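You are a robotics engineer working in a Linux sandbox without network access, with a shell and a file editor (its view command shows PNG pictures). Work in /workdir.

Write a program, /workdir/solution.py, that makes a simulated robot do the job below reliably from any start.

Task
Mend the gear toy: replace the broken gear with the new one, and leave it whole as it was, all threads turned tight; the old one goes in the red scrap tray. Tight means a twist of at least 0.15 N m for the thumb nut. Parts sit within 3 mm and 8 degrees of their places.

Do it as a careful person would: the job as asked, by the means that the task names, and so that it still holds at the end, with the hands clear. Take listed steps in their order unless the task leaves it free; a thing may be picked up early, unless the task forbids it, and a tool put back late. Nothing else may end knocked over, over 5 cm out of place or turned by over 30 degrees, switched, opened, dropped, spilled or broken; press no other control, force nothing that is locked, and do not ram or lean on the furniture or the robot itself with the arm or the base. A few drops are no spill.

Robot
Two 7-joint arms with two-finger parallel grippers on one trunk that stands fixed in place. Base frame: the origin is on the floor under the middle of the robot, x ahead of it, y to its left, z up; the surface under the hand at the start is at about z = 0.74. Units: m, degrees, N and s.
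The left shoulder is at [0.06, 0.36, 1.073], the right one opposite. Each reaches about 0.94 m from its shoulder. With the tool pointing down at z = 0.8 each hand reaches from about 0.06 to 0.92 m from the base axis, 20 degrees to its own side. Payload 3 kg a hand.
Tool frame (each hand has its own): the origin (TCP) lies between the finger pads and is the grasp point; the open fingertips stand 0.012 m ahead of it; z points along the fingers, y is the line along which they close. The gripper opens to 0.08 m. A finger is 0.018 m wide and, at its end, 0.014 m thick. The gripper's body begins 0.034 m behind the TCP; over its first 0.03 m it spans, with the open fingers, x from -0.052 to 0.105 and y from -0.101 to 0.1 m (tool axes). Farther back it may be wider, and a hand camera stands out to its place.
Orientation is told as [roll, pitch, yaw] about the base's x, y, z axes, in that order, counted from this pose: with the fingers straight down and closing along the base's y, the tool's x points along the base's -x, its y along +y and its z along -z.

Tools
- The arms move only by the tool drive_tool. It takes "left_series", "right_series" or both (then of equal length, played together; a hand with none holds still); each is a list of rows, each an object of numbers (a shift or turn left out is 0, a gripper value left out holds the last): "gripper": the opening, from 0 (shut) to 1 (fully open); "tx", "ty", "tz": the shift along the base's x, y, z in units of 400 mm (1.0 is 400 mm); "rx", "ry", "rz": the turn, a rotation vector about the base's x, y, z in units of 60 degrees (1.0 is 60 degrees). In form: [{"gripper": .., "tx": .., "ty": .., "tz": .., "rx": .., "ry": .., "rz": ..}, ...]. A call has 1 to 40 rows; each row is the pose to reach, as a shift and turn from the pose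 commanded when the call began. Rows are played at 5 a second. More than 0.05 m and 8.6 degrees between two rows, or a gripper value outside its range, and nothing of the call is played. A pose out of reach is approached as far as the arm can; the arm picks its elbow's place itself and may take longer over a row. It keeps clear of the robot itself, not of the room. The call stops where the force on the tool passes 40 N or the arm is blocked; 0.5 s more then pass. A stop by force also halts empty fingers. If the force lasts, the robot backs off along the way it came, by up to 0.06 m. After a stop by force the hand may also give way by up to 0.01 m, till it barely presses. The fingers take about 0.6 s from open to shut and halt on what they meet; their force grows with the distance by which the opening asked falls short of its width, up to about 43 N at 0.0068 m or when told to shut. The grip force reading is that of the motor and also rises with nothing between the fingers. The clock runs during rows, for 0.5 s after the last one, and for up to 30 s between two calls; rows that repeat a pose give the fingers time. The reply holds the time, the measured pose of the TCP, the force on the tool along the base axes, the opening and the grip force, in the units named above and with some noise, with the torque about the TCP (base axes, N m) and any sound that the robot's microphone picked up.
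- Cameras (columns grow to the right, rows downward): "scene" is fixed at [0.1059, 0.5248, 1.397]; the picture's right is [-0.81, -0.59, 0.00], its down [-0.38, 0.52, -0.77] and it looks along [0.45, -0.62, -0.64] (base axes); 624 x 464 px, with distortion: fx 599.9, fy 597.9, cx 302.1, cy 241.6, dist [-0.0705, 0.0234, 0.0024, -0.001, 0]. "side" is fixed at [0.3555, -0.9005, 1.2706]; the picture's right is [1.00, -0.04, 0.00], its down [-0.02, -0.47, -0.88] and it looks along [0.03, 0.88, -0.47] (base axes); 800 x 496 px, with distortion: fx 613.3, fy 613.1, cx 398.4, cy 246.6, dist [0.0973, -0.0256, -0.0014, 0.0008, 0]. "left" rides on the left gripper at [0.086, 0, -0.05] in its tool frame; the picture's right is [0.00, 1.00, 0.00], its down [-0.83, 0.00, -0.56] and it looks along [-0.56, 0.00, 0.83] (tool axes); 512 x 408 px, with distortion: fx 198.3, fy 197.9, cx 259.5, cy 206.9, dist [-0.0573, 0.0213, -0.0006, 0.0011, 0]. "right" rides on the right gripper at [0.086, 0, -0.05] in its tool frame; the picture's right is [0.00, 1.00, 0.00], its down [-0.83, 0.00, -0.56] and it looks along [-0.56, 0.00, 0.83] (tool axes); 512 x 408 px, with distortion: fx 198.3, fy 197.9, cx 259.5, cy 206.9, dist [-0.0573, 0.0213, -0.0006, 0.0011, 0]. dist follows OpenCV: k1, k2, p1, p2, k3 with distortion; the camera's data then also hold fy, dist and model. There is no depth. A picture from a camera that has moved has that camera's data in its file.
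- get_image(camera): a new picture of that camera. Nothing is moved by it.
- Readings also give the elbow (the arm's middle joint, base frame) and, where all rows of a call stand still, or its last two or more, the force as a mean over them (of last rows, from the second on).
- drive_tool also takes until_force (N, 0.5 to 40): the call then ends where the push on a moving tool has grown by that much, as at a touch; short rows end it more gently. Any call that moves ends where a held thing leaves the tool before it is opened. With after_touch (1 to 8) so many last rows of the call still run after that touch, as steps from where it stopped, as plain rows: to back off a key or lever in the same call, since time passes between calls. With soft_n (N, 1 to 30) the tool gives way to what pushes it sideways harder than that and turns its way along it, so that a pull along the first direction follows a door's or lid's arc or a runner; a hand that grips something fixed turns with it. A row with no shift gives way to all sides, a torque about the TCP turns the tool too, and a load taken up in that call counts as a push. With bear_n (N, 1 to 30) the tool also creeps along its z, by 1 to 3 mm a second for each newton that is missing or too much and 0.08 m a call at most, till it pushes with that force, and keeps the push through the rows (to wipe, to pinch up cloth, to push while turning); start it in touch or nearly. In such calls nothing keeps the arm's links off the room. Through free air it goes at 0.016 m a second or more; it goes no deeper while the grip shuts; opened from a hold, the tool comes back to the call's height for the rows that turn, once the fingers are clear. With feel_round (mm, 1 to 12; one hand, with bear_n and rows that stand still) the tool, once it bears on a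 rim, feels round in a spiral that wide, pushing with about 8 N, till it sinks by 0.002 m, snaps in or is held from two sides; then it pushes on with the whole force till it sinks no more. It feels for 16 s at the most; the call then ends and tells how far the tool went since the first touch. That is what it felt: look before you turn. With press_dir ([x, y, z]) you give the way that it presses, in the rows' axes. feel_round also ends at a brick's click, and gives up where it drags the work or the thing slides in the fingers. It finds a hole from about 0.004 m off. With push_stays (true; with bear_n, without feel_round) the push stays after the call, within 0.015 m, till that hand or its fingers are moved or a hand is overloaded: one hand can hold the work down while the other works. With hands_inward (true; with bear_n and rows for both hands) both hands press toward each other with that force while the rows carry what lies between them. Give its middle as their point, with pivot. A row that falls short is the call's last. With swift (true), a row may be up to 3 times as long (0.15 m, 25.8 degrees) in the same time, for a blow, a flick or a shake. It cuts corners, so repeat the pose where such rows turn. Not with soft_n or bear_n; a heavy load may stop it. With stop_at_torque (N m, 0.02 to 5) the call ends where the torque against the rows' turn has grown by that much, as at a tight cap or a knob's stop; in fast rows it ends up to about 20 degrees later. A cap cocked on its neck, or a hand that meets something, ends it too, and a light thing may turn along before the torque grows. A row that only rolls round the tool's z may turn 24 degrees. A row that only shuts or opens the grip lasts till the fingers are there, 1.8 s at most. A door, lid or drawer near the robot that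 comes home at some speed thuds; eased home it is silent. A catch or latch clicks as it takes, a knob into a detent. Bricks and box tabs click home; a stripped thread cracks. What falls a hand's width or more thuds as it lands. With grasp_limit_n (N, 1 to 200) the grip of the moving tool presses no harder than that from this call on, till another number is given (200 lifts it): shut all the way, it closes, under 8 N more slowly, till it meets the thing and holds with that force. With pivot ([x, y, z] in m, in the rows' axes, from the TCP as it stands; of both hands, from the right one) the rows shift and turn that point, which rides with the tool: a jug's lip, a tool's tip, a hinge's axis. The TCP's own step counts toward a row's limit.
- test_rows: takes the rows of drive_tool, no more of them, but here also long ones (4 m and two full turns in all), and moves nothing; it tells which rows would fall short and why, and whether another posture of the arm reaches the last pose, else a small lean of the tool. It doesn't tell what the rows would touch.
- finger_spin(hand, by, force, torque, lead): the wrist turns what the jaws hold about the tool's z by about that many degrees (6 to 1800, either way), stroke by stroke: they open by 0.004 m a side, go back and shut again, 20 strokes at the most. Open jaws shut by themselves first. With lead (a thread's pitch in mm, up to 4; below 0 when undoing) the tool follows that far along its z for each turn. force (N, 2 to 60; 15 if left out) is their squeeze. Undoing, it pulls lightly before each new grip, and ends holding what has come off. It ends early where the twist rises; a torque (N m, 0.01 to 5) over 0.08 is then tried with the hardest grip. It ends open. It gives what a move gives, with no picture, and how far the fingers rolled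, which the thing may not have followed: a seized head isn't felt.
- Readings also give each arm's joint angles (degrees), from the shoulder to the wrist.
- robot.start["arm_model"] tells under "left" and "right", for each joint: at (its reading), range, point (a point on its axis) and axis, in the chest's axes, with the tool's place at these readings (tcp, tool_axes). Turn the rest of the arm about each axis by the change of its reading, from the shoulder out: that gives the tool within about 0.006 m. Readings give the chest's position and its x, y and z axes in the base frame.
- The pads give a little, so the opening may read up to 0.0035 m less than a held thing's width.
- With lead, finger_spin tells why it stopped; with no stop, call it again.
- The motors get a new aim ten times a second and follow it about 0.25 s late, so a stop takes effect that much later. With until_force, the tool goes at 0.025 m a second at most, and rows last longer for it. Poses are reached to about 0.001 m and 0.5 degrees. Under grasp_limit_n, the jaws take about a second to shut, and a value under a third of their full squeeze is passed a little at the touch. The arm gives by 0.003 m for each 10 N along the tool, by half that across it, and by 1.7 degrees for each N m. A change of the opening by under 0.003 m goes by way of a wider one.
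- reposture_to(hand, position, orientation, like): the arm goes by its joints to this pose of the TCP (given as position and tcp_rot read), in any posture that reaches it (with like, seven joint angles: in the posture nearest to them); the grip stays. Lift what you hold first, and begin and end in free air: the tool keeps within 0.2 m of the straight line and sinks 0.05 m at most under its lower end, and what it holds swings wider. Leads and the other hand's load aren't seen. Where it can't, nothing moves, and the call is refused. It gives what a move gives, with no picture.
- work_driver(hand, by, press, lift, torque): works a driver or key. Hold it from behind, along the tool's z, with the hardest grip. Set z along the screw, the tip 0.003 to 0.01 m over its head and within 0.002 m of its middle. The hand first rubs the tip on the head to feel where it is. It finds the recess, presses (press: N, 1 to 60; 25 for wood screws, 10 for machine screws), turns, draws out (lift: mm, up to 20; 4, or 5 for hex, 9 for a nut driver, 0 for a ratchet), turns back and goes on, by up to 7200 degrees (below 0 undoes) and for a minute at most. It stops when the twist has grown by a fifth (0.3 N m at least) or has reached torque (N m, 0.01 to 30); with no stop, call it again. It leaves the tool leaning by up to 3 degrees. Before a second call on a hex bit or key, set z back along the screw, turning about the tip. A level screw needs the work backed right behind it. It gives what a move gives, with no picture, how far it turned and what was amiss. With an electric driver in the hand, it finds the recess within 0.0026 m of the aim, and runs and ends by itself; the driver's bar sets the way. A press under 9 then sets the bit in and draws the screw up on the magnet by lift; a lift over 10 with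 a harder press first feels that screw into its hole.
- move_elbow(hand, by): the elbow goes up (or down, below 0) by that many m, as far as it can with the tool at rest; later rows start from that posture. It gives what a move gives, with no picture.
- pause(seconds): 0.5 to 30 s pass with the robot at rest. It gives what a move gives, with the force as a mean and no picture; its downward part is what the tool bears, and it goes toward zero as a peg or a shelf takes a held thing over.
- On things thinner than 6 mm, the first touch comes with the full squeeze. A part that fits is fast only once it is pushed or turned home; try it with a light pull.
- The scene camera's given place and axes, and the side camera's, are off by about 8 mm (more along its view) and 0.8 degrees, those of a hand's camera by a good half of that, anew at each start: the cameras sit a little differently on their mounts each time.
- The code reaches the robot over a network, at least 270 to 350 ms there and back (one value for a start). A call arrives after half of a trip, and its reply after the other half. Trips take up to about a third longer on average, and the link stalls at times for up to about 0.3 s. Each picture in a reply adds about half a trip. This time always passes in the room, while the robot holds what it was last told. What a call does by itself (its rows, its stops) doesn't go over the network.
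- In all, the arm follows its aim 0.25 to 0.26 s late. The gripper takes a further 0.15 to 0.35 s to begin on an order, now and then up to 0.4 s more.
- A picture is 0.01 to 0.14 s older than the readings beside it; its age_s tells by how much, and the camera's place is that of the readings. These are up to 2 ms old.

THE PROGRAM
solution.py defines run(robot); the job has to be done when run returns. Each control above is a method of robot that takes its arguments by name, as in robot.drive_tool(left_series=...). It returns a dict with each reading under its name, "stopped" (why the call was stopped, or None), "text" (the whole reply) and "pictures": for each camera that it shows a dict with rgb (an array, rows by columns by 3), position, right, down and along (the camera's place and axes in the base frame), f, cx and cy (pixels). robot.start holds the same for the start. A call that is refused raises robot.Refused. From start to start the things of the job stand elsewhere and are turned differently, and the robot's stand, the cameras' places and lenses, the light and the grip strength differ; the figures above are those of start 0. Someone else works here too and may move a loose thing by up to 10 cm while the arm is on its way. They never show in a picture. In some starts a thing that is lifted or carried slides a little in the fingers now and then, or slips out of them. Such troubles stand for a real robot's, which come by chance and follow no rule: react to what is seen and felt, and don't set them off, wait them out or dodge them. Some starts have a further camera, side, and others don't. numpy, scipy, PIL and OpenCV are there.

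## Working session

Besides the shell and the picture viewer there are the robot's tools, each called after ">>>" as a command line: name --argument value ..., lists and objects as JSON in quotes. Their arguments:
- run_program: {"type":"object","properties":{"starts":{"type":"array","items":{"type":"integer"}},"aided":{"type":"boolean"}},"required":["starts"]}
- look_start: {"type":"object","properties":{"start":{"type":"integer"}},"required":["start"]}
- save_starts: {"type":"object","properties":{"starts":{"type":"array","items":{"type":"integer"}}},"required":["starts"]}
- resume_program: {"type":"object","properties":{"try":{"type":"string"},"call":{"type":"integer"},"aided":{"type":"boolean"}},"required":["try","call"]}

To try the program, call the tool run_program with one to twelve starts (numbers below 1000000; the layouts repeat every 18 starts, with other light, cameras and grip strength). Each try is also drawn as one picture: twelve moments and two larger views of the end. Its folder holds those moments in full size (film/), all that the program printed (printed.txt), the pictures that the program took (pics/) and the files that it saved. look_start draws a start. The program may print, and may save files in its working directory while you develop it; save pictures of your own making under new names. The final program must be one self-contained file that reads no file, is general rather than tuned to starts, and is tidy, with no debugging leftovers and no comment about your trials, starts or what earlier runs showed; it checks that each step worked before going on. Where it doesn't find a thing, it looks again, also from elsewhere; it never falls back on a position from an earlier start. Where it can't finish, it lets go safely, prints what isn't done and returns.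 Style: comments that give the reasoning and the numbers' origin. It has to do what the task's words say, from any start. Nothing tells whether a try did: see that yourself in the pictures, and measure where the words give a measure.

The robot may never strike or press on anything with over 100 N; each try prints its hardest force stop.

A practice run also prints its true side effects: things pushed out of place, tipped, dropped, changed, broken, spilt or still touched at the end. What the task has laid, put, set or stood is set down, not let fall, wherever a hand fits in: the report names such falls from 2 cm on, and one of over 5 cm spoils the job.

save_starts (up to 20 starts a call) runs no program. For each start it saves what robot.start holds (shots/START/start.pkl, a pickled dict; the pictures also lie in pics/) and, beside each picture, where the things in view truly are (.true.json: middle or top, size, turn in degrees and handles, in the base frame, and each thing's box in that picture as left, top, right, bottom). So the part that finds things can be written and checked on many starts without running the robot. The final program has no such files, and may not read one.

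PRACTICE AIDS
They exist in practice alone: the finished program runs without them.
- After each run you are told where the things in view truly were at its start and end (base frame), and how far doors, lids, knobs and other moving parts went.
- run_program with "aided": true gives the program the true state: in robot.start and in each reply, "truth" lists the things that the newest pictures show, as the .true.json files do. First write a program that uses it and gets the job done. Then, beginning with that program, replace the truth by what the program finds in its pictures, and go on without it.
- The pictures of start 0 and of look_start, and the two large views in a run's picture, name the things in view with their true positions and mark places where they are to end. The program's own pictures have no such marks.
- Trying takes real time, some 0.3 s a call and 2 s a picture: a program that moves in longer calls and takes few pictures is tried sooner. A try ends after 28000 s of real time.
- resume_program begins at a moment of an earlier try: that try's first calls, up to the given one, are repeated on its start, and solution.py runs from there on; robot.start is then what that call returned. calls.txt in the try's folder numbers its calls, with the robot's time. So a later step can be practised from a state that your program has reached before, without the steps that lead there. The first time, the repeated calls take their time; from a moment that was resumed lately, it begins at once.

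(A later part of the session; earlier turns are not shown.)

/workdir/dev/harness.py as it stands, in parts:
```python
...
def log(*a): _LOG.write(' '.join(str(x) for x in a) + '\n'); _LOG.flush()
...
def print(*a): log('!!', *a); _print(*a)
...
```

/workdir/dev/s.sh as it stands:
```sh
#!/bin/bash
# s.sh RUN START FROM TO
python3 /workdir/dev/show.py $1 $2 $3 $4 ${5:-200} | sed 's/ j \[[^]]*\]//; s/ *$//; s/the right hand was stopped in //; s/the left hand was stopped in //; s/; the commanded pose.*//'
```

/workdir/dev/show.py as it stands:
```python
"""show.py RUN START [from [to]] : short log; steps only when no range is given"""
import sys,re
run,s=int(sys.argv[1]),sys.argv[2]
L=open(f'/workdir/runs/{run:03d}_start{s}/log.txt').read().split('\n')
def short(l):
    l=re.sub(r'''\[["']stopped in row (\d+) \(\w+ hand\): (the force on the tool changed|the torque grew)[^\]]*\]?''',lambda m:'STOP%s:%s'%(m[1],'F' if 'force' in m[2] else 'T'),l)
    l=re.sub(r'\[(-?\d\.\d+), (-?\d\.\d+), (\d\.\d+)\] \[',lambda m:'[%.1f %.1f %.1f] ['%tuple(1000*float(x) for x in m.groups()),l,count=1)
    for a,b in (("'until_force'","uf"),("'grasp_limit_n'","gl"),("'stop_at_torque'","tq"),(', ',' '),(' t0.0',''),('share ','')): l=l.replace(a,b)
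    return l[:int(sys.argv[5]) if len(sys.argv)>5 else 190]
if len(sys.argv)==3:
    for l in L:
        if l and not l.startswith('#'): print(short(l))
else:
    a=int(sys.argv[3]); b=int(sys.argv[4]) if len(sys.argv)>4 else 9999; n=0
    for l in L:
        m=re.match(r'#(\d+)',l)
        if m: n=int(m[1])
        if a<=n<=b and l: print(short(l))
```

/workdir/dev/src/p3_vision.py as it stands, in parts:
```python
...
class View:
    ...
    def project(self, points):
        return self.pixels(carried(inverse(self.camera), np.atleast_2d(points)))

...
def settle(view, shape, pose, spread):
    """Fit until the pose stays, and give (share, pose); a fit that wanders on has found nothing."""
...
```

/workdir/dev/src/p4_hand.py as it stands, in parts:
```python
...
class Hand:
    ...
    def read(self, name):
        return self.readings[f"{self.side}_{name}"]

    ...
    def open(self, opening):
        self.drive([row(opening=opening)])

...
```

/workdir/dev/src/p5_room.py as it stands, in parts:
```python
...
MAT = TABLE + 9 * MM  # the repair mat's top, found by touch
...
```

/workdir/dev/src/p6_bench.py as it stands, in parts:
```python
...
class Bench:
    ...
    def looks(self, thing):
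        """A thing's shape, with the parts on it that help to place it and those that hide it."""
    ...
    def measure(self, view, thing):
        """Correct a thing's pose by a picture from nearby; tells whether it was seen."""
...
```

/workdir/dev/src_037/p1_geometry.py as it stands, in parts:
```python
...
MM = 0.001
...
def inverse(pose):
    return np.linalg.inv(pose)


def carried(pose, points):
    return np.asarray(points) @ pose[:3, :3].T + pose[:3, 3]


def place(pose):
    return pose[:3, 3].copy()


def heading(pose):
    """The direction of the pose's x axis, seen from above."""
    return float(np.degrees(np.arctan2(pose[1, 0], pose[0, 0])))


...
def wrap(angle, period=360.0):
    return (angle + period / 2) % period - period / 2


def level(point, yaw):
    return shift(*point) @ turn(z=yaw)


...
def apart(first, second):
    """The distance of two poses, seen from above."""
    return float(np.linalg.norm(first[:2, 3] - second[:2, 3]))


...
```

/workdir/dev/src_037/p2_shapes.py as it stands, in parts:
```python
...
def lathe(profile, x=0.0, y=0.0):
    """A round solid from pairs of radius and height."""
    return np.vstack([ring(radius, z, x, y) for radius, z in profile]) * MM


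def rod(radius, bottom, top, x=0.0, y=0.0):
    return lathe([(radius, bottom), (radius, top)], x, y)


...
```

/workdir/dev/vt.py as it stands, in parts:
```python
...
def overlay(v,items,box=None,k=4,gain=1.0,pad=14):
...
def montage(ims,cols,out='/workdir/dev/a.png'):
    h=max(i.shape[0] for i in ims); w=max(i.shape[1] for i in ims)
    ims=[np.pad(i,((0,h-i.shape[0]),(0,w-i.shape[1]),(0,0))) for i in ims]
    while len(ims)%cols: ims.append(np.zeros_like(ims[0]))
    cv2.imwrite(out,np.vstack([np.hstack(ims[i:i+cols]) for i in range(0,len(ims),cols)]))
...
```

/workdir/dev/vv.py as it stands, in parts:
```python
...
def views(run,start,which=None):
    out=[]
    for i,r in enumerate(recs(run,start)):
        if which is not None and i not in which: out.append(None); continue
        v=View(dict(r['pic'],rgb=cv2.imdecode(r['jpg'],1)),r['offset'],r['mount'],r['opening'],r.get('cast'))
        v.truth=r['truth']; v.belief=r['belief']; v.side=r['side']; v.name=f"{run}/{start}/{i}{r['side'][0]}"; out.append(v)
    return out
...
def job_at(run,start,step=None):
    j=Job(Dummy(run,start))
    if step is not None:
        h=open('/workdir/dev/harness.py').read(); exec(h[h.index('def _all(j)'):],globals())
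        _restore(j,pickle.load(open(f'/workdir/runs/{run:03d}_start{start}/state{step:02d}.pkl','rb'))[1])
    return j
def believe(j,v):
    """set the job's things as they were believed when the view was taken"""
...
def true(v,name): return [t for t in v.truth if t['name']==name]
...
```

```bash
cd /workdir; n=$(grep -B3 'isn.t fast' runs/039_start0/log.txt | grep -o '^#[0-9]*' | head -3 | tail -1 | tr -d '#'); dev/s.sh 39 0 $((n-18)) $((n+8)) 260; grep -h 'out of reach' runs/039_start*/log.txt | cut -c1-400 | tail -1; python3 -c "
import pickle; s=pickle.load(open('shots/0/start.pkl','rb')); print([j['range'] for j in s['arm_model']['right']['joints']] if 'joints' in s['arm_model']['right'] else s['arm_model']['right'])"
```

```text
#363 849s r x24 [509.9 -235.8 832.9] [0.1 0.0 125.2] w 0.0365 F [0.7 0.1 0.3] Tz 0.0
#364 pic43 right
   measure flower wheel True 0.90 (511.6 -236.0 749.0 y-9.7) change (0.2 -0.4 0.0 y0.0) TRUE [0.513 -0.236] y-10.0 t0 z[0.749 0.787]
#365 852s r x9 [513.3 -236.2 797.0] [0.0 0.0 125.2] w 0.0365 F [-0.6 0.5 -0.2] Tz -0.01 {uf: 6}
#366 853s r x3 [511.4 -236.3 791.1] [0.0 0.0 125.2] w 0.0365 F [0.2 1.0 0.3] Tz 0.03 {uf: 6}
#367 854s r x2 [511.5 -236.1 789.5] [0.0 0.0 125.2] w 0.0365 F [0.1 0.3 -0.7] Tz 0.03 {uf: 6}
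#368 856s r x2 [511.9 -235.5 788.0] [0.0 0.0 125.7] w 0.0365 F [-0.1 -0.5 0.1] Tz 0.0 {uf: 6}
#369 858s r x2 [511.9 -235.5 787.9] [0.0 0.0 125.7] w 0.0205 F [0.1 0.12 -0.06] Tz -0.05 {gl: 25}
#370 859s r x5 [511.6 -235.9 802.3] [0.0 0.0 125.7] w 0.0205 F [0.2 -0.4 -1.1] Tz -0.02 {uf: 3}
#371 861s l x6 [478.2 323.1 931.0] [0.1 -0.1 -55.5] w 0.0372 F [-0.5 0.8 -1.1] Tz 0.03
#372 866s r x17 [377.1 -107.4 870.3] [0.0 0.2 36.1] w 0.0205 F [0.1 0.6 0.2] Tz 0.0
#373 pic44 right
   hold flower wheel 0.68 in tool [ 0.1  0.  38.5] was [ 0.3  0.  38.9] turned [-0.1 -0.1  0.1] (376.9 -107.5 831.8 y-99.4 t0.1) TRUE [0.377 -0.109] y-99.0 t1 z[0.831 0.87]
   measure toy True 0.76 (396.6 -67.9 749.0 y-114.7) change (-2.0 0.2 0.0 y-0.4) TRUE [0.396 -0.068] y-114.0 t0 z[0.749 0.805]
#374 868s r x2 [377.3 -107.6 870.3] [0.0 0.2 36.1] w 0.0201 F [-0.15 -0.06 -0.11] Tz -0.01 {gl: 200}
#375 869s r x2 [379.2 -105.2 867.4] [0.0 0.1 35.6] w 0.0201 F [0.1 -1.0 -0.5] Tz 0.02
#376 871s r x4 [379.8 -106.4 857.0] [0.0 0.2 35.6] w 0.0201 F [0.7 0.3 0.1] Tz 0.02 {uf: 6}
#377 872s r x3 [379.1 -105.6 851.5] [-0.5 -0.3 36.1] w 0.0201 F [0.0 -0.9 -0.1] Tz -0.01 {uf: 6}
#378 873s r x2 [379.3 -105.6 848.3] [0.0 0.2 35.6] w 0.0201 F [-0.2 0.3 -0.4] Tz -0.02 {uf: 6}
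#379 876s r x10 [379.3 -106.0 835.9] [-0.2 0.3 35.6] w 0.0201 F [-2.3 -3.4 13.4] Tz -0.03 {uf: 18} ['heard: snap']
#380 878s r x7 [379.3 -106.4 836.7] [0.0 0.2 35.6] w 0.0201 F [-0.3 -0.4 -0.1] Tz 0.01 {uf: 2}
#381 880s r x6 [379.4 -106.0 835.9] [0.0 0.2 35.6] w 0.0201 F [-0.7 -1.5 0.9] Tz 0.01 {uf: 18} STOP5:F
!! Trying again: the flower wheel isn't fast.
#382 882s r x4 [379.2 -105.3 880.0] [-0.2 0.4 35.6] w 0.0201 F [0.1 -0.1 -4.2] Tz 0.0
#383 884s r x5 [380.5 -106.1 871.4] [0.2 0.0 36.2] w 0.0201 F [0.0 0.4 -3.8] Tz 0.02
#384 pic45 right
   hold flower wheel 0.32 in tool [ 2.5  0.1 37.5] was [ 0.1  0.  38.5] turned [ 0.   5.3 -1.5] (378.3 -107.4 833.9 y-97.7 t5.2) TRUE [0.379 -0.109] y-99.0 t10 z[0.825 0.878]
   measure toy True 0.50 0.50 0.50 0.01 (386.8 -72.3 749.0 y-116.7) change (8.1 -7.0 0.0 y-2.0) TRUE [0.391 -0.074] y-114.0 t13 z[0.749 0.856]
#385 886s r x2 [380.5 -106.1 871.4] [0.2 -0.1 36.2] w 0.0201 F [0.26 0.05 -4.25] Tz 0.02 {gl: 200}
#386 888s r x2 [367.0 -111.2 865.8] [0.1 -5.1 32.1] w 0.0201 F [-0.2 0.8 -4.4] Tz 0.0
#387 889s r x4 [366.6 -110.4 855.1] [0.1 -5.1 32.0] w 0.0201 F [-1.2 -1.3 -3.4] Tz 0.04 {uf: 6}
#388 890s r x2 [367.3 -111.2 850.6] [0.0 -5.0 32.5] w 0.0201 F [-0.5 -1.6 -1.9] Tz 0.0 {uf: 6}
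#389 892s r x2 [367.3 -109.8 848.2] [0.0 -5.6 32.1] w 0.0201 F [-0.4 -0.6 -2.7] Tz 0.0 {uf: 6}
#108 244s r x4 [0.3972, -0.0898, 0.8241] [0.2, -30.8, 37.4] w 0.0153 F [-1.3, 0.5, -0.4] Tz 0.0 j [-3, 163, 2] {'until_force': 6} ['right hand out of reach, approached as far as the arm can: row 2 (row 2: joint 6 at its end (1 is at the shoulder); short by 0.005 m and 1.0 degrees)']
{'at': [-0.46, -9.14, -0.29, 124.81, -0.05, 64.33, -0.76], 'range': [[-164.0, 164.0], [-99.0, 99.0], [-164.0, 164.0], [6.0, 174.0], [-164.0, 164.0], [-33.0, 179.0], [-209.0, 119.0]], 'point': [[0.06, -0.36, 0.0], [0.06, -0.36, 0.0], [0.0098, -0.3596, 0.312], [0.0912, -0.3607, 0.3251], [0.473, -0.3656, 0.2331], [0.473, -0.3656, 0.2331], [0.561, -0.3668, 0.1261]], 'axis': [[0.0, 0.0, 1.0], [0.0081, 1.0, 0.0], [-0.1589, 0.0013, 0.9873], [0.0132, 0.9999, 0.0008], [0.9012, -0.0115, -0.4332], [0.0128, 0.9999, 0.0], [0.0, 0.0, -1.0]], 'slides': [False, False, False, False, False, False, False], 'tcp': [0.561, -0.3668, 0.0261], 'tool_axes': [[-1.0, -0.0005, 0.0001], [-0.0005, 1.0, 0.0], [0.0, 0.0, -1.0]]}
```

```bash
cd /workdir; for s in 1 2; do n=$(grep -B3 'isn.t fast' runs/039_start$s/log.txt | grep -o '^#[0-9]*' | head -3 | tail -1 | tr -d '#'); dev/s.sh 39 $s $((n-10)) $((n+15)) 260 | grep -v 'uf: 6}$\|pic'; echo; done
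```

```text
#358 836s l x2 [602.8 -90.3 853.8] [0.2 -0.3 -108.4] w 0.0213 F [0.0 0.11 -0.16] Tz 0.01 {gl: 200}
#359 838s l x2 [602.4 -91.3 847.0] [0.3 0.4 -107.9] w 0.0213 F [0.8 0.6 -0.3] Tz 0.0
#364 845s l x10 [603.5 -92.9 827.0] [0.5 0.6 -107.6] w 0.0213 F [-0.2 0.1 0.8] Tz 0.02 {uf: 18} STOP8:F
#365 850s l x5 [602.1 -90.9 816.1] [0.1 0.7 -107.6] w 0.0213 F [0.21 0.17 5.99] Tz 0.05 {'bear_n': 8 'feel_round': 2.5} ['the left tool went since the first touch: [-0.0015 0.0012 -0.0108]' 'heard: snap' 'stopped in row 5 (left hand): it sank and
#366 852s l x4 [602.4 -91.2 816.1] [0.1 0.7 -107.6] w 0.0213 F [-2.1 2.3 9.1] Tz -0.04 {uf: 18}
#367 854s l x7 [602.3 -91.1 816.1] [0.1 0.7 -107.6] w 0.0213 F [0.1 0.8 -0.5] Tz -0.04 {uf: 2}
#368 856s l x6 [602.7 -91.4 816.1] [0.1 0.6 -107.6] w 0.0213 F [-3.1 2.5 13.1] Tz 0.05 {uf: 18}
!! Trying again: the crank isn't fast.
#369 858s l x5 [601.4 -90.5 871.0] [0.2 1.0 -107.6] w 0.0212 F [0.6 -0.4 -4.5] Tz -0.03
#370 860s l x5 [603.2 -92.1 853.1] [0.1 0.2 -107.7] w 0.0212 F [-0.9 0.2 -3.7] Tz 0.01
   hold crank 0.51 in tool [ 0.8 -0.1 18.8] was [ 0.8 -0.1 18.9] turned [ 0.  -0.7 -0.1] (603.4 -91.3 834.3 y-108.0 t1.0) TRUE [0.6 -0.101] y-107.0 t0 z[0.833 0.878]
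   measure toy True 0.42 0.42 0.42 0.06 (570.7 -125.9 749.0 y-121.8) change (5.0 -7.1 0.0 y1.4) TRUE [0.581 -0.126] y-123.0 t5 z[0.773 0.846]
#372 862s l x2 [603.3 -91.7 852.9] [0.0 0.2 -107.6] w 0.0212 F [0.24 0.13 -4.46] Tz -0.04 {gl: 200}
#373 863s l x2 [591.4 -90.5 846.9] [0.2 1.1 -107.1] w 0.0212 F [-0.1 0.2 -4.4] Tz 0.01
#378 871s l x10 [592.9 -90.7 816.1] [0.4 1.4 -106.7] w 0.0212 F [-0.9 3.0 5.5] Tz 0.0 {uf: 18}
#379 873s l x7 [592.5 -90.7 817.0] [0.4 1.4 -106.7] w 0.0212 F [0.0 1.0 -0.5] Tz 0.01 {uf: 2} STOP3:F
#380 875s l x6 [593.3 -91.0 816.4] [0.3 1.4 -106.7] w 0.0213 F [-4.0 4.5 11.7] Tz -0.02 {uf: 18}
#381 877s l x1 [593.2 -90.9 816.4] [0.4 1.3 -106.7] w 0.0374 F [-0.05 0.15 -0.13] Tz -0.03
#382 878s l x4 [593.0 -90.8 853.9] [0.4 1.3 -106.7] w 0.0374 F [1.0 0.6 0.6] Tz 0.0
   measure toy True 0.56 (572.0 -125.4 749.0 y-120.9) change (-1.1 0.8 0.0 y1.0) TRUE [0.572 -0.124] y-121.0 t0 z[0.749 0.805]
== 12 push the flower wheel home call 383 real 1317 cpu 30

   hold crank 0.65 in tool [ 0.4  0.2 18.2] was [ 0.8  0.  18.7] turned [-0.  -0.9 -0.8] (405.5 -103.0 833.6 y-71.4 t0.7) TRUE [0.409 -0.114] y-71.0 t0 z[0.833 0.878]
   measure toy True 0.72 (407.8 -146.5 749.0 y-88.5) change (1.1 0.7 0.0 y-0.2) TRUE [0.407 -0.146] y-89.0 t0 z[0.749 0.805]
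#374 900s l x2 [406.1 -104.0 852.1] [-0.1 0.0 -72.3] w 0.0215 F [-0.05 0.02 -0.17] Tz -0.02 {gl: 200}
#375 902s l x2 [406.5 -105.1 846.0] [-0.1 1.0 -73.8] w 0.0212 F [0.3 -0.5 1.0] Tz -0.02
#379 908s l x10 [408.0 -105.4 826.6] [-0.3 0.9 -73.6] w 0.0212 F [0.4 -0.6 1.4] Tz 0.02 {uf: 18} STOP7:F
#380 912s l x5 [406.2 -104.6 815.5] [-0.5 0.8 -73.6] w 0.0212 F [0.2 0.2 5.32] Tz 0.0 {'bear_n': 8 'feel_round': 2.5} ['the left tool went since the first touch: [-0.0013 0.0007 -0.0107]' 'heard: snap' 'stopped in row 5 (left hand): it sank and be
#381 913s l x4 [406.5 -104.8 815.4] [-0.4 0.8 -73.6] w 0.0212 F [-2.3 3.7 12.4] Tz 0.03 {uf: 18}
#382 916s l x7 [406.5 -104.8 815.5] [-0.5 0.8 -73.6] w 0.0212 F [0.5 0.0 -0.1] Tz -0.02 {uf: 2}
#383 918s l x6 [406.5 -104.9 815.4] [-0.3 0.7 -73.6] w 0.0212 F [-2.2 4.5 16.2] Tz 0.04 {uf: 18}
!! Trying again: the crank isn't fast.
#384 920s l x5 [405.7 -104.3 872.1] [-0.4 0.7 -73.6] w 0.0212 F [-0.9 -0.4 -4.4] Tz -0.01
#385 922s l x5 [407.0 -104.2 850.9] [0.0 0.6 -73.6] w 0.0212 F [-0.5 1.1 -5.0] Tz 0.01
   hold crank 0.49 in tool [ 0.3  0.2 18.1] was [ 0.4  0.2 18.2] turned [-0.   0.2 -0.1] (407.1 -103.7 832.8 y-72.6 t0.2) TRUE [0.41 -0.114] y-72.0 t1 z[0.832 0.877]
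   measure toy True 0.03 0.34 0.34 0.16 (398.9 -148.0 749.0 y-86.2) change (1.2 -9.0 0.0 y2.3) TRUE [0.408 -0.145] y-88.0 t6 z[0.768 0.846]
#387 924s l x2 [407.0 -104.1 851.0] [-0.1 0.6 -73.6] w 0.0212 F [-0.02 -0.01 -4.6] Tz -0.03 {gl: 200}
#388 926s l x2 [396.3 -106.8 847.0] [-0.4 0.8 -71.2] w 0.0212 F [0.2 -0.6 -4.4] Tz 0.02
#393 934s l x10 [396.1 -106.7 815.7] [-0.3 0.8 -71.7] w 0.0212 F [-1.8 4.8 8.7] Tz -0.03 {uf: 18}
#394 936s l x7 [396.1 -106.7 817.1] [-0.4 0.8 -71.6] w 0.0212 F [0.3 1.5 -0.7] Tz -0.01 {uf: 2} STOP5:F
#395 938s l x6 [396.7 -107.0 815.8] [-0.3 0.8 -71.7] w 0.0212 F [-4.1 4.4 14.7] Tz -0.02 {uf: 18}
#396 941s l x1 [396.7 -106.9 816.1] [-0.4 0.8 -71.6] w 0.0372 F [0.01 -0.1 -0.2] Tz 0.04
#397 942s l x4 [395.8 -106.4 853.1] [-0.4 0.8 -71.6] w 0.0372 F [-0.2 -0.6 0.8] Tz 0.02
   measure toy True 0.70 (399.9 -148.0 749.0 y-85.2) change (0.1 1.0 0.0 y1.0) TRUE [0.4 -0.147] y-85.0 t0 z[0.749 0.805]
== 12 push the flower wheel home call 398 real 1445 cpu 30
```

```bash
cd /workdir; grep -h -B4 -A7 'thumb nut isn' runs/039_start1/log.txt | cut -c1-200 | grep -v '^#'; echo; for s in 0 1 2 3 5 6 9 10; do python3 - $s <<'E'
import re,sys
s=sys.argv[1]
for l in open(f'/workdir/runs/039_start{s}/log.txt'):
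    m=re.search(r'change \((\S+) (\S+) (\S+) y(\S+) t(\S+)\)',l)
    if m and (max(abs(float(x)) for x in m.groups()[:3])>3.5 or 'False' in l): print(s,l.strip()[:215])
    if 'mount' in l: print(s,l.strip()[:130])
E
done
```

```text
   measure thumb nut False 0.00 0.18 0.00 0.17 (623.3 -236.7 749.0 y176.4 t0.0) change (0.0 0.0 0.0 y-0.0 t0.0) TRUE [0.678, -0.274] y94.0 t1 z[0.749, 0.763]
!! Trying again: the thumb nut isn't where it was.
   recognise thumb nut True (677.2 -274.2 749.0 y176.0 t0.0)TRUE [0.678, -0.274] y94.0 t0 z[0.749, 0.763]
   measure thumb nut True 0.80 (678.1 -274.2 749.0 y176.0 t0.0) change (-0.9 -0.1 0.0 y0.0 t0.0) TRUE [0.678, -0.274] y94.0 t0 z[0.749, 0.763]

0 mount [-6.07 -0.82 -3.38 -0.27 -0.07 -0.36] (393.6 -67.7 749.0 y-114.2 t0.0) TRUE [0.394, -0.068] y-114.0 t0 z[0.749, 0.805]
0 mount [ 0.66  2.39 -2.54 -0.57  0.64 -0.2 ] (394.0 -67.9 749.0 y-114.2 t0.0) TRUE [0.394, -0.068] y-114.0 t0 z[0.749, 0.805]
0 measure crank gear False 0.00 (412.9 -29.3 768.0 y-99.4 t0.0) change (0.0 0.0 0.0 y-0.0 t0.0) TRUE [0.413, -0.029] y-99.0 t0 z[0.768, 0.808]
0 measure crank gear False 0.00 (412.8 -29.4 768.0 y-99.4 t0.0) change (-0.0 0.0 0.0 y-0.0 t0.0) TRUE [0.413, -0.029] y-99.0 t0 z[0.768, 0.808]
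0 #278 649s r x14 [0.4307, 0.0089, 0.8148] [0.2, -0.7, 30.7] w 0.0246 F [1.0, 0.8, 0.3] Tz -0.07 j [30, 132, 34] {'grasp_limit_n': 1
0 #286 663s r x24 [0.429, 0.0085, 0.8099] [-0.1, -0.5, 74.8] w 0.0242 F [-2.5, -1.9, 1.2] Tz -0.09 j [37, 131, -4] {'stop_at_torque'
0 #328 786s l x14 [0.359, -0.1444, 0.816] [-0.3, -0.1, -178.7] w 0.0248 F [0.5, 0.8, -0.1] Tz -0.05 j [42, 116, -93] {'grasp_limit_n
0 #336 799s l x24 [0.3608, -0.145, 0.8106] [0.1, -0.1, -104.3] w 0.0244 F [-0.5, 0.1, 0.3] Tz -0.11 j [28, 117, -26] {'stop_at_torqu
0 measure toy True 0.50 0.50 0.50 0.01 (386.8 -72.3 749.0 y-116.7 t0.0) change (8.1 -7.0 0.0 y-2.0 t0.0) TRUE [0.391, -0.074] y-114.0 t13 z[0.749, 0.856]
0 measure toy False 0.19 0.20 0.20 0.14 (386.8 -72.3 749.0 y-116.7 t0.0) change (0.0 0.0 0.0 y0.0 t0.0) TRUE [0.39, -0.082] y-130.0 t12 z[0.755, 0.856]
1 mount [-3.87  4.01 -3.6   0.08  0.18  0.36] (578.1 -123.9 749.0 y-123.0 t0.0) TRUE [0.578, -0.124] y-123.0 t0 z[0.749, 0.805]
1 mount [ 2.28 -1.11 -5.66  0.35 -0.2   0.2 ] (578.5 -123.8 749.0 y-122.9 t0.0) TRUE [0.578, -0.124] y-123.0 t0 z[0.749, 0.805]
1 measure scrap tray True 0.12 0.44 0.04 0.63 (696.2 160.6 749.0 y90.8 t0.0) change (-2.5 8.3 0.0 y9.1 t0.0) TRUE [0.696, 0.162] y-89.0 t0 z[0.749, 0.773]
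1 measure broken gear True 0.42 0.53 0.08 0.05 (697.9 155.3 749.0 y-90.6 t0.0) change (4.1 0.1 -4.0 y-1.1 t0.0) TRUE [0.701, 0.16] y-90.0 t0 z[0.753, 0.773]
1 measure crank gear False 0.00 (602.8 -89.4 768.0 y-107.8 t0.0) change (0.0 0.0 0.0 y-0.0 t0.0) TRUE [0.602, -0.089] y-107.0 t0 z[0.768, 0.808]
1 #284 663s l x14 [0.6262, -0.0541, 0.8156] [0.1, 0.0, -156.6] w 0.0249 F [-0.2, 0.4, -0.3] Tz 0.07 j [44, 87, -97] {'grasp_limit_n'
1 #292 676s l x24 [0.6263, -0.0542, 0.8097] [-0.2, -0.1, -112.7] w 0.0243 F [-0.6, 0.4, 0.4] Tz -0.06 j [37, 87, -56] {'stop_at_torq
1 measure thumb nut False 0.00 0.18 0.00 0.17 (623.3 -236.7 749.0 y176.4 t0.0) change (0.0 0.0 0.0 y-0.0 t0.0) TRUE [0.678, -0.274] y94.0 t1 z[0.749, 0.763]
1 #335 792s r x14 [0.5341, -0.1949, 0.8162] [0.1, -0.1, -13.8] w 0.0248 F [-0.8, -1.8, 0.5] Tz 0.04 j [-2, 137, 32] {'grasp_limit_n'
1 #343 807s r x24 [0.5347, -0.1941, 0.81] [-0.2, -0.1, 60.6] w 0.0248 F [-1.1, 0.3, 1.9] Tz -0.09 j [11, 136, -34] {'stop_at_torque'
1 measure toy True 0.42 0.42 0.42 0.06 (570.7 -125.9 749.0 y-121.8 t0.0) change (5.0 -7.1 0.0 y1.4 t0.0) TRUE [0.581, -0.126] y-123.0 t5 z[0.773, 0.846]
2 mount [-6.44 -1.47  9.02  0.06 -0.04  0.35] (404.7 -146.4 749.0 y-87.8 t0.0) TRUE [0.404, -0.146] y-88.0 t0 z[0.749, 0.805]
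2 mount [4.16 4.64 2.73 0.41 0.37 0.41] (404.3 -146.0 749.0 y-87.8 t0.0) TRUE [0.404, -0.146] y-88.0 t0 z[0.749, 0.805]
2 measure broken gear True 0.39 0.43 0.06 0.54 0.53 0.07 (490.5 101.3 749.0 y-58.8 t0.0) change (4.6 -1.6 -4.0 y1.6 t0.0) TRUE [0.492, 0.107] y-59.0 t0 z[0.753, 0.773]
2 measure crank gear False 0.00 (404.7 -104.5 768.0 y-72.6 t0.0) change (-0.0 0.0 0.0 y-0.0 t0.0) TRUE [0.404, -0.105] y-73.0 t0 z[0.768, 0.808]
2 #307 742s l x14 [0.4041, -0.0627, 0.8161] [-0.1, -0.2, -153.6] w 0.0248 F [-2.0, -0.7, -0.7] Tz -0.06 j [49, 124, -71] {'grasp_lim
2 #315 756s l x24 [0.4044, -0.063, 0.8113] [0.3, 0.0, -80.4] w 0.0244 F [-1.4, 0.3, 0.6] Tz -0.05 j [37, 126, -4] {'stop_at_torque':
2 #352 861s l x14 [0.4092, -0.2295, 0.8159] [-0.4, -0.2, -158.2] w 0.0251 F [0.3, -2.1, 0.8] Tz 0.04 j [47, 91, -73] {'grasp_limit_n
2 #360 875s l x24 [0.4098, -0.2308, 0.81] [0.0, -0.4, -75.3] w 0.0244 F [0.6, -0.4, -0.3] Tz -0.14 j [34, 92, 4] {'stop_at_torque': 
2 measure toy True 0.03 0.34 0.34 0.16 (398.9 -148.0 749.0 y-86.2 t0.0) change (1.2 -9.0 0.0 y2.3 t0.0) TRUE [0.408, -0.145] y-88.0 t6 z[0.768, 0.846]
3 mount [ 3.37 -4.23  2.21 -0.09 -0.01 -0.03] (437.6 -175.0 749.0 y-100.1 t0.0) TRUE [0.437, -0.175] y-100.0 t0 z[0.749, 0.805]
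3 mount [ 0.2   0.01 -3.27  0.33  0.4  -0.2 ] (437.7 -175.1 749.0 y-99.9 t0.0) TRUE [0.437, -0.175] y-100.0 t0 z[0.749, 0.805]
3 measure broken gear True 0.42 0.44 0.05 0.04 0.52 0.40 0.00 0.07 (533.2 39.1 749.0 y-93.9 t0.0) change (-4.9 -0.4 -4.0 y-0.6 t0.0) TRUE [0.535, 0.034] y-93.0 t0 z[0.753, 0.773]
3 measure crank gear False 0.00 (446.6 -132.2 768.0 y-84.7 t0.0) change (0.0 0.0 0.0 y0.0 t0.0) TRUE [0.446, -0.133] y-84.0 t0 z[0.768, 0.808]
3 #257 624s r x14 [0.4513, -0.0929, 0.8154] [0.0, -0.5, 20.2] w 0.025 F [0.6, -0.7, 0.6] Tz 0.04 j [10, 142, 21] {'grasp_limit_n': 1
3 #265 638s r x24 [0.451, -0.0927, 0.8106] [-0.1, -0.2, 91.6] w 0.0248 F [-1.1, -1.0, 1.1] Tz -0.06 j [23, 141, -43] {'stop_at_torqu
3 #300 738s r x14 [0.4224, -0.2579, 0.8157] [0.1, 0.0, 7.6] w 0.0247 F [0.0, 1.4, 0.2] Tz 0.02 j [10, 160, 11] {'grasp_limit_n': 12,
3 #308 754s r x24 [0.4228, -0.2574, 0.8095] [-0.2, 0.3, 70.1] w 0.0247 F [-1.2, -0.3, -0.4] Tz -0.05 j [15, 159, -45] {'stop_at_torq
3 measure crank True 0.19 0.24 0.21 0.19 0.75 0.36 0.75 0.75 (412.2 1.9 756.8 y-84.1 t40.0) change (-1.9 0.0 7.8 y0.6 t40.0) TRUE [0.414, -0.021] y-84.0 t44 z[0.734, 0.796]
5 mount [ 4.27 -2.27  6.11  0.01  0.08  0.18] (467.1 -50.3 749.0 y-98.7 t0.0) TRUE [0.467, -0.05] y-99.0 t0 z[0.749, 0.805]
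5 mount [ 3.32  0.44 -0.84  0.48  0.59  0.04] (466.8 -50.0 749.0 y-98.5 t0.0) TRUE [0.467, -0.05] y-99.0 t0 z[0.749, 0.805]
5 measure crank gear False 0.00 (473.5 -7.8 768.0 y-83.2 t0.0) change (-0.0 0.0 0.0 y0.0 t0.0) TRUE [0.473, -0.008] y-83.0 t0 z[0.768, 0.808]
5 #260 623s l x14 [0.4784, 0.0336, 0.8162] [-0.3, -0.3, -157.2] w 0.0247 F [-0.9, -1.0, 0.4] Tz 0.0 j [31, 129, -100] {'grasp_limit_
5 #268 637s l x24 [0.4793, 0.0336, 0.8106] [0.0, -0.1, -91.2] w 0.0247 F [-1.2, -0.5, 1.5] Tz 0.0 j [19, 130, -41] {'stop_at_torque'
5 #310 750s l x14 [0.4546, -0.1326, 0.8159] [-0.1, 0.2, 179.4] w 0.0246 F [0.5, 0.1, 0.3] Tz 0.05 j [39, 106, -105] {'grasp_limit_n'
5 #317 762s l x24 [0.4544, -0.1326, 0.8103] [0.0, -0.1, -89.8] w 0.0248 F [0.9, 0.3, 0.3] Tz -0.1 j [23, 108, -24] {'stop_at_torque'
6 mount [-4.25  2.11 -0.86  0.26 -0.68 -0.56] (380.6 -1.4 749.0 y-84.7 t0.0) TRUE [0.38, -0.002] y-85.0 t0 z[0.749, 0.805]
6 mount [-1.09  0.16 10.78  0.27 -0.16  0.15] (380.1 -1.4 749.0 y-84.5 t0.0) TRUE [0.38, -0.002] y-85.0 t0 z[0.749, 0.805]
6 measure thumb nut True 0.36 0.36 0.09 0.58 0.57 0.00 (279.9 -62.2 750.5 y-123.8 t37.8) change (4.1 -6.4 1.5 y5.8 t37.8) TRUE [0.288, -0.063] y8.0 t0 z[0.749, 0.763]
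6 measure broken gear True 0.35 0.48 0.04 0.05 0.55 0.47 0.00 0.00 (532.6 130.4 749.0 y-90.5 t0.0) change (-5.0 -0.2 -4.0 y-0.3 t0.0) TRUE [0.536, 0.126] y-90.0 t0 z[0.753, 0.773]
6 measure crank gear False 0.00 (377.1 42.2 768.0 y-69.4 t0.0) change (0.0 0.0 0.0 y0.0 t0.0) TRUE [0.377, 0.042] y-69.0 t0 z[0.768, 0.808]
9 mount [-4.09  5.81 -4.15  0.18  0.25  0.08] (475.1 -226.2 749.0 y-71.1 t0.0) TRUE [0.475, -0.226] y-71.0 t0 z[0.749, 0.805]
9 mount [ 0.57 -4.44 10.77 -0.09  0.2   0.41] (474.6 -226.3 749.0 y-71.0 t0.0) TRUE [0.475, -0.226] y-71.0 t0 z[0.749, 0.805]
9 measure broken gear True 0.37 0.48 0.05 0.05 0.54 0.57 0.04 0.07 (580.1 25.0 749.0 y-59.0 t0.0) change (-4.3 0.4 -4.0 y-0.3 t0.0) TRUE [0.584, 0.023] y-59.0 t0 z[0.753, 0.773]
9 measure crank gear False 0.00 (463.5 -185.8 768.0 y-55.7 t0.0) change (0.0 0.0 0.0 y0.0 t0.0) TRUE [0.463, -0.186] y-55.0 t0 z[0.768, 0.808]
9 #282 660s r x14 [0.45, -0.1463, 0.8159] [0.2, -0.2, 25.9] w 0.0248 F [-0.5, 1.4, -0.1] Tz 0.06 j [-2, 148, 1] {'grasp_limit_n': 12
9 #290 676s r x24 [0.4499, -0.1451, 0.8084] [-0.3, -0.3, 99.9] w 0.0245 F [0.0, -1.7, 1.5] Tz 0.0 j [10, 147, -65] {'stop_at_torque'
9 #331 787s r x14 [0.5046, -0.3047, 0.8147] [-0.2, 0.0, -3.1] w 0.0246 F [0.0, -0.6, 0.9] Tz 0.03 j [-9, 147, 6] {'grasp_limit_n': 1
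9 #339 803s r x24 [0.5052, -0.3058, 0.8088] [-0.1, 0.2, 101.6] w 0.025 F [-0.5, 0.6, -0.2] Tz -0.1 j [10, 147, -88] {'stop_at_torque
10 mount [ 4.55  1.15 -0.19 -0.06  0.75  0.18] (427.8 -65.3 749.0 y-142.4 t0.0) TRUE [0.428, -0.065] y-142.0 t0 z[0.749, 0.805]
10 mount [-1.42 -1.95 -5.52 -0.01  0.79 -0.1 ] (427.8 -65.4 749.0 y-142.2 t0.0) TRUE [0.428, -0.065] y-142.0 t0 z[0.749, 0.805]
```

```bash
cd /workdir; grep -n -B2 't37.8' runs/039_start6/log.txt | cut -c1-40 | head -3; cat > dev/t8.py <<'E'
exec(open('/workdir/dev/vv.py').read())
ims=[]
v=views(39,3,[39])[39]; j=believe(job_at(39,3,1),v); j.measure(v,j.toy)
ims.append(overlay(v,[(j.looks(j.toy),j.toy.pose)],box=(100,20,420,360),k=2,gain=1.6))
v=views(39,0,[44])[44]; j=believe(job_at(39,0,1),v); j.measure(v,j.toy)
ims.append(overlay(v,[(j.looks(j.toy),j.toy.pose)],box=(100,20,420,360),k=2,gain=1.6))
montage(ims,2)
E
python3 dev/t8.py
```

```text
179-#156 391s l x4 [0.2863, -0.063, 0.81
180-#157 pic21 left
181:   measure thumb nut True 0.36 0.36 
```

View /workdir/dev/a.png

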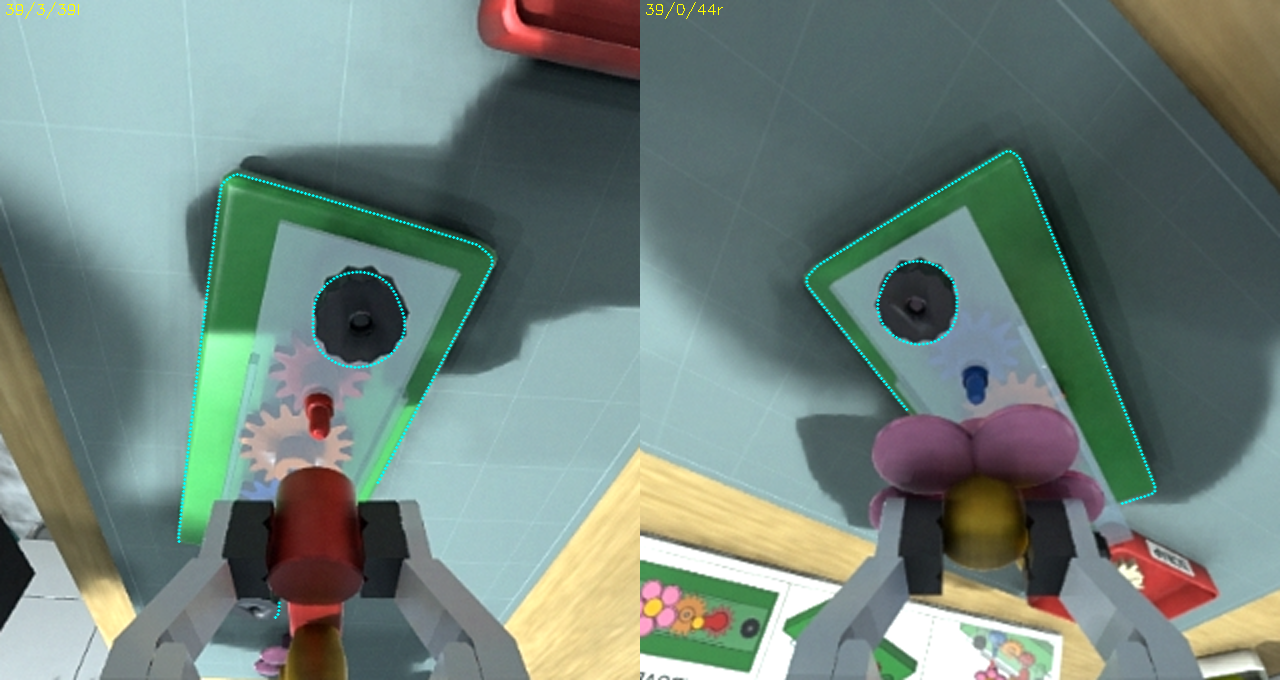

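```bash
cd /workdir; cat >> dev/vv.py <<'E'
def true_toy(v):
    """least squares over all parts that sit in the toy"""
    t=true(v,'gear toy base')
    if not t or t[0]['tilt']>0: return None
    t=t[0]; c=np.array(t['centre'][:2]); d=np.array([np.cos(np.radians(t['yaw'])),np.sin(np.radians(t['yaw']))]); U=[0];P=[c]
    for n,us in (('crank gear',[-.042]),('flower gear',[.042]),('thumb nut',[-.084,.084]),('new gear',[0]),('gear cover',[0])):
        for x in true(v,n):
            for u in us:
                if np.linalg.norm(np.array(x['centre'][:2])-c-u*d)<0.0015 and x['centre'][2]<0.803 and (n!='gear cover'): U.append(u);P.append(x['centre'][:2])
    U=np.array(U);P=np.array(P); y=t['yaw']
    if np.ptp(U)>0.1:
        k=np.polyfit(U,P,1)[0]; y=(y+y+wrap(np.degrees(np.arctan2(k[1],k[0]))-y))/2
    d=np.array([np.cos(np.radians(y)),np.sin(np.radians(y))])
    return level((*(P-np.outer(U,d)).mean(0),MAT),y)
RUNS=[(37,15),(37,11),(38,15)]+[(39,s) for s in (0,1,2,3,5,6,9,10)]
def stepviews(run,s):
    """pic index -> (step, text lines after it)"""
    import re
    out={};step=None;i=None
    for l in open(f'/workdir/runs/{run:03d}_start{s}/log.txt'):
        if l.startswith('=='): step=int(l.split()[1])
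        m=re.match(r'#\d+ pic(\d+)',l)
        if m: i=int(m[1]); out[i]=[step,'']
        elif l.startswith('   ') and i is not None: out[i][1]+=l
    return out
E
cat > dev/t8.py <<'E'
exec(open('/workdir/dev/vv.py').read())
import collections
E=collections.defaultdict(list); ims=[]
for run,s in RUNS:
    sv=stepviews(run,s); use=[i for i,(st,t) in sv.items() if 'measure toy True' in t]
    vs=views(run,s,use); j=job_at(37,15,1)
    for i in use:
        v=vs[i]; T=true_toy(v)
        if T is None: continue
        believe(j,v); sh,P=settle(v,j.looks(j.toy),j.toy.pose,j.toy.sliding)
        u=place(inverse(T)@v.tool)[0]; e=inverse(T)@P; err=(carried(e,(u,0,0))-(u,0,0))/MM
        st=sv[i][0]; E[st,'hold' in sv[i][1]].append((*err[:2],heading(e),sh))
        if st in(11,12) and 'hold' in sv[i][1] and len(ims)<12:
            g=j.small_gears[st==12]; c=v.project(carried(T@g.local,(0,0,.032)))[0].astype(int)
            ims.append(overlay(v,[([(g.shape[0][0],[rod(5.1,26,29),lathe([(3.5, 26), (3.5, 38.4), (2.5, 39.4)])])],T@g.local)],box=(c[0]-20,c[1]-20,c[0]+20,c[1]+20),k=5,gain=1.8))
for k in sorted(E): a=np.array(E[k]); print(k,len(a),'u',np.round(a[:,0],1),'v',np.round(a[:,1],1),'yaw sd %.2f'%a[:,2].std(),'minshare %.2f'%a[:,3].min())
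montage(ims,6)
E
python3 dev/t8.py | sed 's/  */ /g'
```

```text
(1, False) 20 u [ 0.9 -0.2 0.5 -0.3 0.9 -0. 0.6 0.3 0.5 0.5 0.9 -0.6 0.9 0.3
 0.7 -0.1 0.8 0. 0.9 0.3] v [-0.2 -0.1 0.7 0.5 0.2 0. 0.3 -0.3 0. 0.5 -0. 0.5 -0.4 0.
 0.1 0.4 -0. 0.4 0. -0.4] yaw sd 0.19 minshare 0.55
(2, False) 24 u [-0.5 -0.2 -0.3 -0.5 -1. -0.2 -0.4 -0.4 -0.2 -0.4 -0.9 0. -0.8 0.
 -0.8 -0.4 -0.9 -0. -0.5 -0.4 -0.5 -0.7 -0.4 -0.6] v [ 0.3 0.1 -0.5 0.6 -0.1 0.7 0. 0.3 0.1 0.2 0.1 0.3 0.1 0.1
 0.7 -0.1 0.2 -0. -0. 0. -0.2 -0.1 0.2 -0.1] yaw sd 0.30 minshare 0.54
(3, False) 9 u [ 0. -0.6 -0.2 -0.1 -0.4 -0.5 0.3 -0.3 -0.1] v [-0.3 0.3 0.4 -0.1 0.8 0.4 -0.1 0.2 0.7] yaw sd 0.16 minshare 0.68
(4, False) 9 u [ 0.2 -0.3 -0. 0.6 0.8 -0. 0.2 0.1 0.7] v [-0.2 0.2 0.4 -0.2 0.4 0.4 -0.8 -0.2 0.5] yaw sd 0.14 minshare 0.81
(5, False) 9 u [-0.1 -0.3 -0.1 0.1 -0.1 -0.7 0. -0. -0.4] v [-0.2 0.3 0.4 -0.1 0.1 0.2 0.3 0.2 -0.1] yaw sd 0.33 minshare 0.41
(6, False) 10 u [ 0.1 0. -0.1 -0.3 0.1 0.1 -0.8 0.2 -0.1 -0.4] v [-0.4 0.2 -0.3 0. 0. 0.1 0.4 0.5 0. 0. ] yaw sd 0.32 minshare 0.78
(7, False) 8 u [ 0.1 0.1 0.3 -0.2 -0.4 -0.1 -0.3 -0.3] v [-0.1 0.3 -0.1 -0.1 0.3 0.1 -0.3 0.4] yaw sd 0.36 minshare 0.64
(7, True) 9 u [ 0.1 -0.2 -0. -0.2 -0.5 -0.8 0. -0.1 -0.4] v [-0.4 0.2 0.1 0.4 0.5 0.4 0.1 -0.1 0.6] yaw sd 0.32 minshare 0.75
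(8, False) 8 u [-0.1 -0.2 0. -0.4 -0.4 0.2 -0.3 -0.2] v [-0.2 0.2 -0.1 -0.3 0.5 -0.2 -0.1 0.5] yaw sd 0.31 minshare 0.43
(8, True) 8 u [ 0.1 -0.1 0. -0.2 -0.5 0. -0.5 -0.2] v [ 0.4 0.3 0.2 -0.8 0.2 0.1 0.2 0.7] yaw sd 0.35 minshare 0.55
(9, True) 7 u [ 0.7 0.6 0.1 -0.4 0.1 0.1 -0.2] v [-0. 0.6 -0.2 -1.3 0.4 0.4 -0.2] yaw sd 0.26 minshare 0.83
(10, True) 7 u [-0.1 -0.8 0.1 -1.3 -0.3 0.1 -0.6] v [-0.5 -0. 0.1 -0.5 0.6 -0.5 -0.4] yaw sd 0.18 minshare 0.83
(11, False) 6 u [1. 1.2 1.3 0.9 0.7 0.5] v [ 0. 0.4 0.5 0.1 -0.3 -0.4] yaw sd 0.19 minshare 0.56
(11, True) 7 u [1.9 1.2 0.8 1.2 1.9 1.5 1. ] v [ 0.1 0.1 0.3 0.6 0.4 -0.5 -0.2] yaw sd 0.21 minshare 0.32
(12, False) 5 u [-0.4 0.2 0.2 0. -0.3] v [ 0.4 0. -0. 0.3 -0. ] yaw sd 0.08 minshare 0.83
(12, True) 6 u [-0.7 -0.7 -0.4 0.1 -0.7 -0.2] v [ 0.3 0. 0.2 -0. 0.6 -0.3] yaw sd 0.23 minshare 0.72
```

View /workdir/dev/a.png

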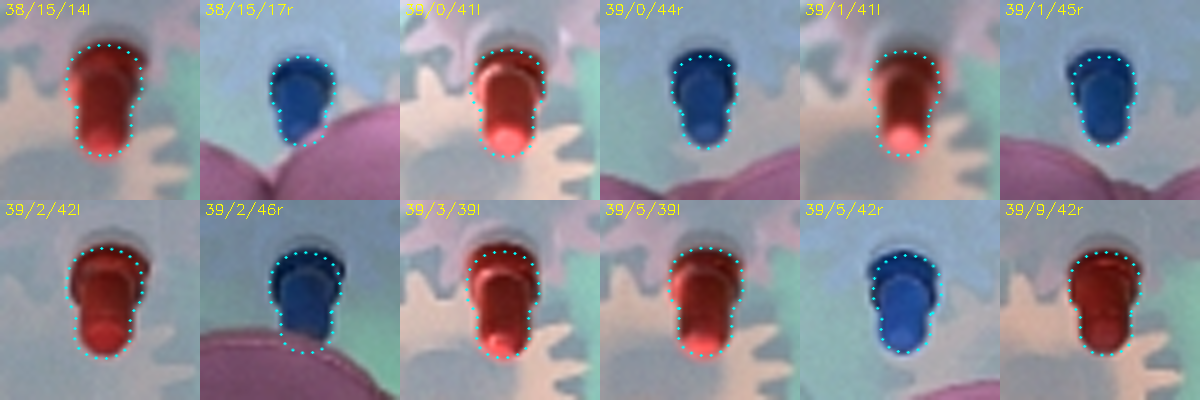

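```bash
cd /workdir; cat > dev/holds.py <<'E'
import re,sys,glob,numpy as np
for f in sorted(glob.glob('/workdir/runs/%03d_start*/log.txt'%int(sys.argv[1]))):
    for l in open(f):
        m=re.match(r'   hold (\w+ ?[a-z]*) ([\d.]+) in tool \[(.*?)\] was \[(.*?)\] turned \[(.*?)\] \((.*?) t([\d.]+)\) TRUE \[(.*?)\] y(\S+) t(\d+) z\[(.*?),',l)
        if not m: continue
        a,b,c=(np.array(m[k].split(),float) for k in (3,4,5)); p=np.array([x.strip('y') for x in m[6].split()],float); tr=np.array(m[8].split(','),float)*1000
        e=np.linalg.norm(p[:2]-tr) if m[1].strip() in('cover','thumb nut','new gear') else 0
        if abs(a-b).max()>1.3 or abs(c).max()>2.5 or int(m[10])>2 or e>1.3 or (float(m[2])<0.3 and 'cover' not in m[1]): print(f.split('/')[-2],m[1],m[2],np.round(a-b,1),c,'tilt',m[7],'true',m[10],'err %.1f dz %.1f'%(e,p[2]-1000*float(m[11])))
E
python3 dev/holds.py 39; cat > dev/t8.py <<'E'
exec(open('/workdir/dev/vv.py').read())
ims=[]
def add(run,s,i,name,box=None,k=420):
    v=views(run,s,[i])[i]; j=believe(job_at(37,15,1),v)
    t=getattr(j,name) if name!='nut' else min(j.nuts,key=lambda n:apart(n.pose,v.tool))
    ims.append(overlay(v,[(t.shape,t.pose)],box=box,k=k,gain=1.6,pad=25))
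for s in (1,5,9):
    sv=stepviews(39,s); i=[i for i,(st,t) in sv.items() if 'hold cover' in t][-1 if s!=9 else 0]; add(39,s,i,'cover',(60,0,460,400))
add(39,6,21,'nut'); add(39,10,11,'flower',(200,150,360,310)); add(39,3,42,'crank')
montage(ims,3)
E
python3 dev/t8.py
```

```text
039_start2 cover share 0.53 [ 0.  -0.   6.5] [-0.   0.2  0.2] tilt 0.4 true 0 err 0.0 dz -0.6
039_start3 crank share 0.11 [0. 0. 0.] [0. 0. 0.] tilt 0.1 true 17 err 0.0 dz 6.0
039_start6 cover share 0.34 [ 2.2 -0.   0.9] [0.  0.3 0.2] tilt 0.2 true 0 err 0.0 dz -0.3
```

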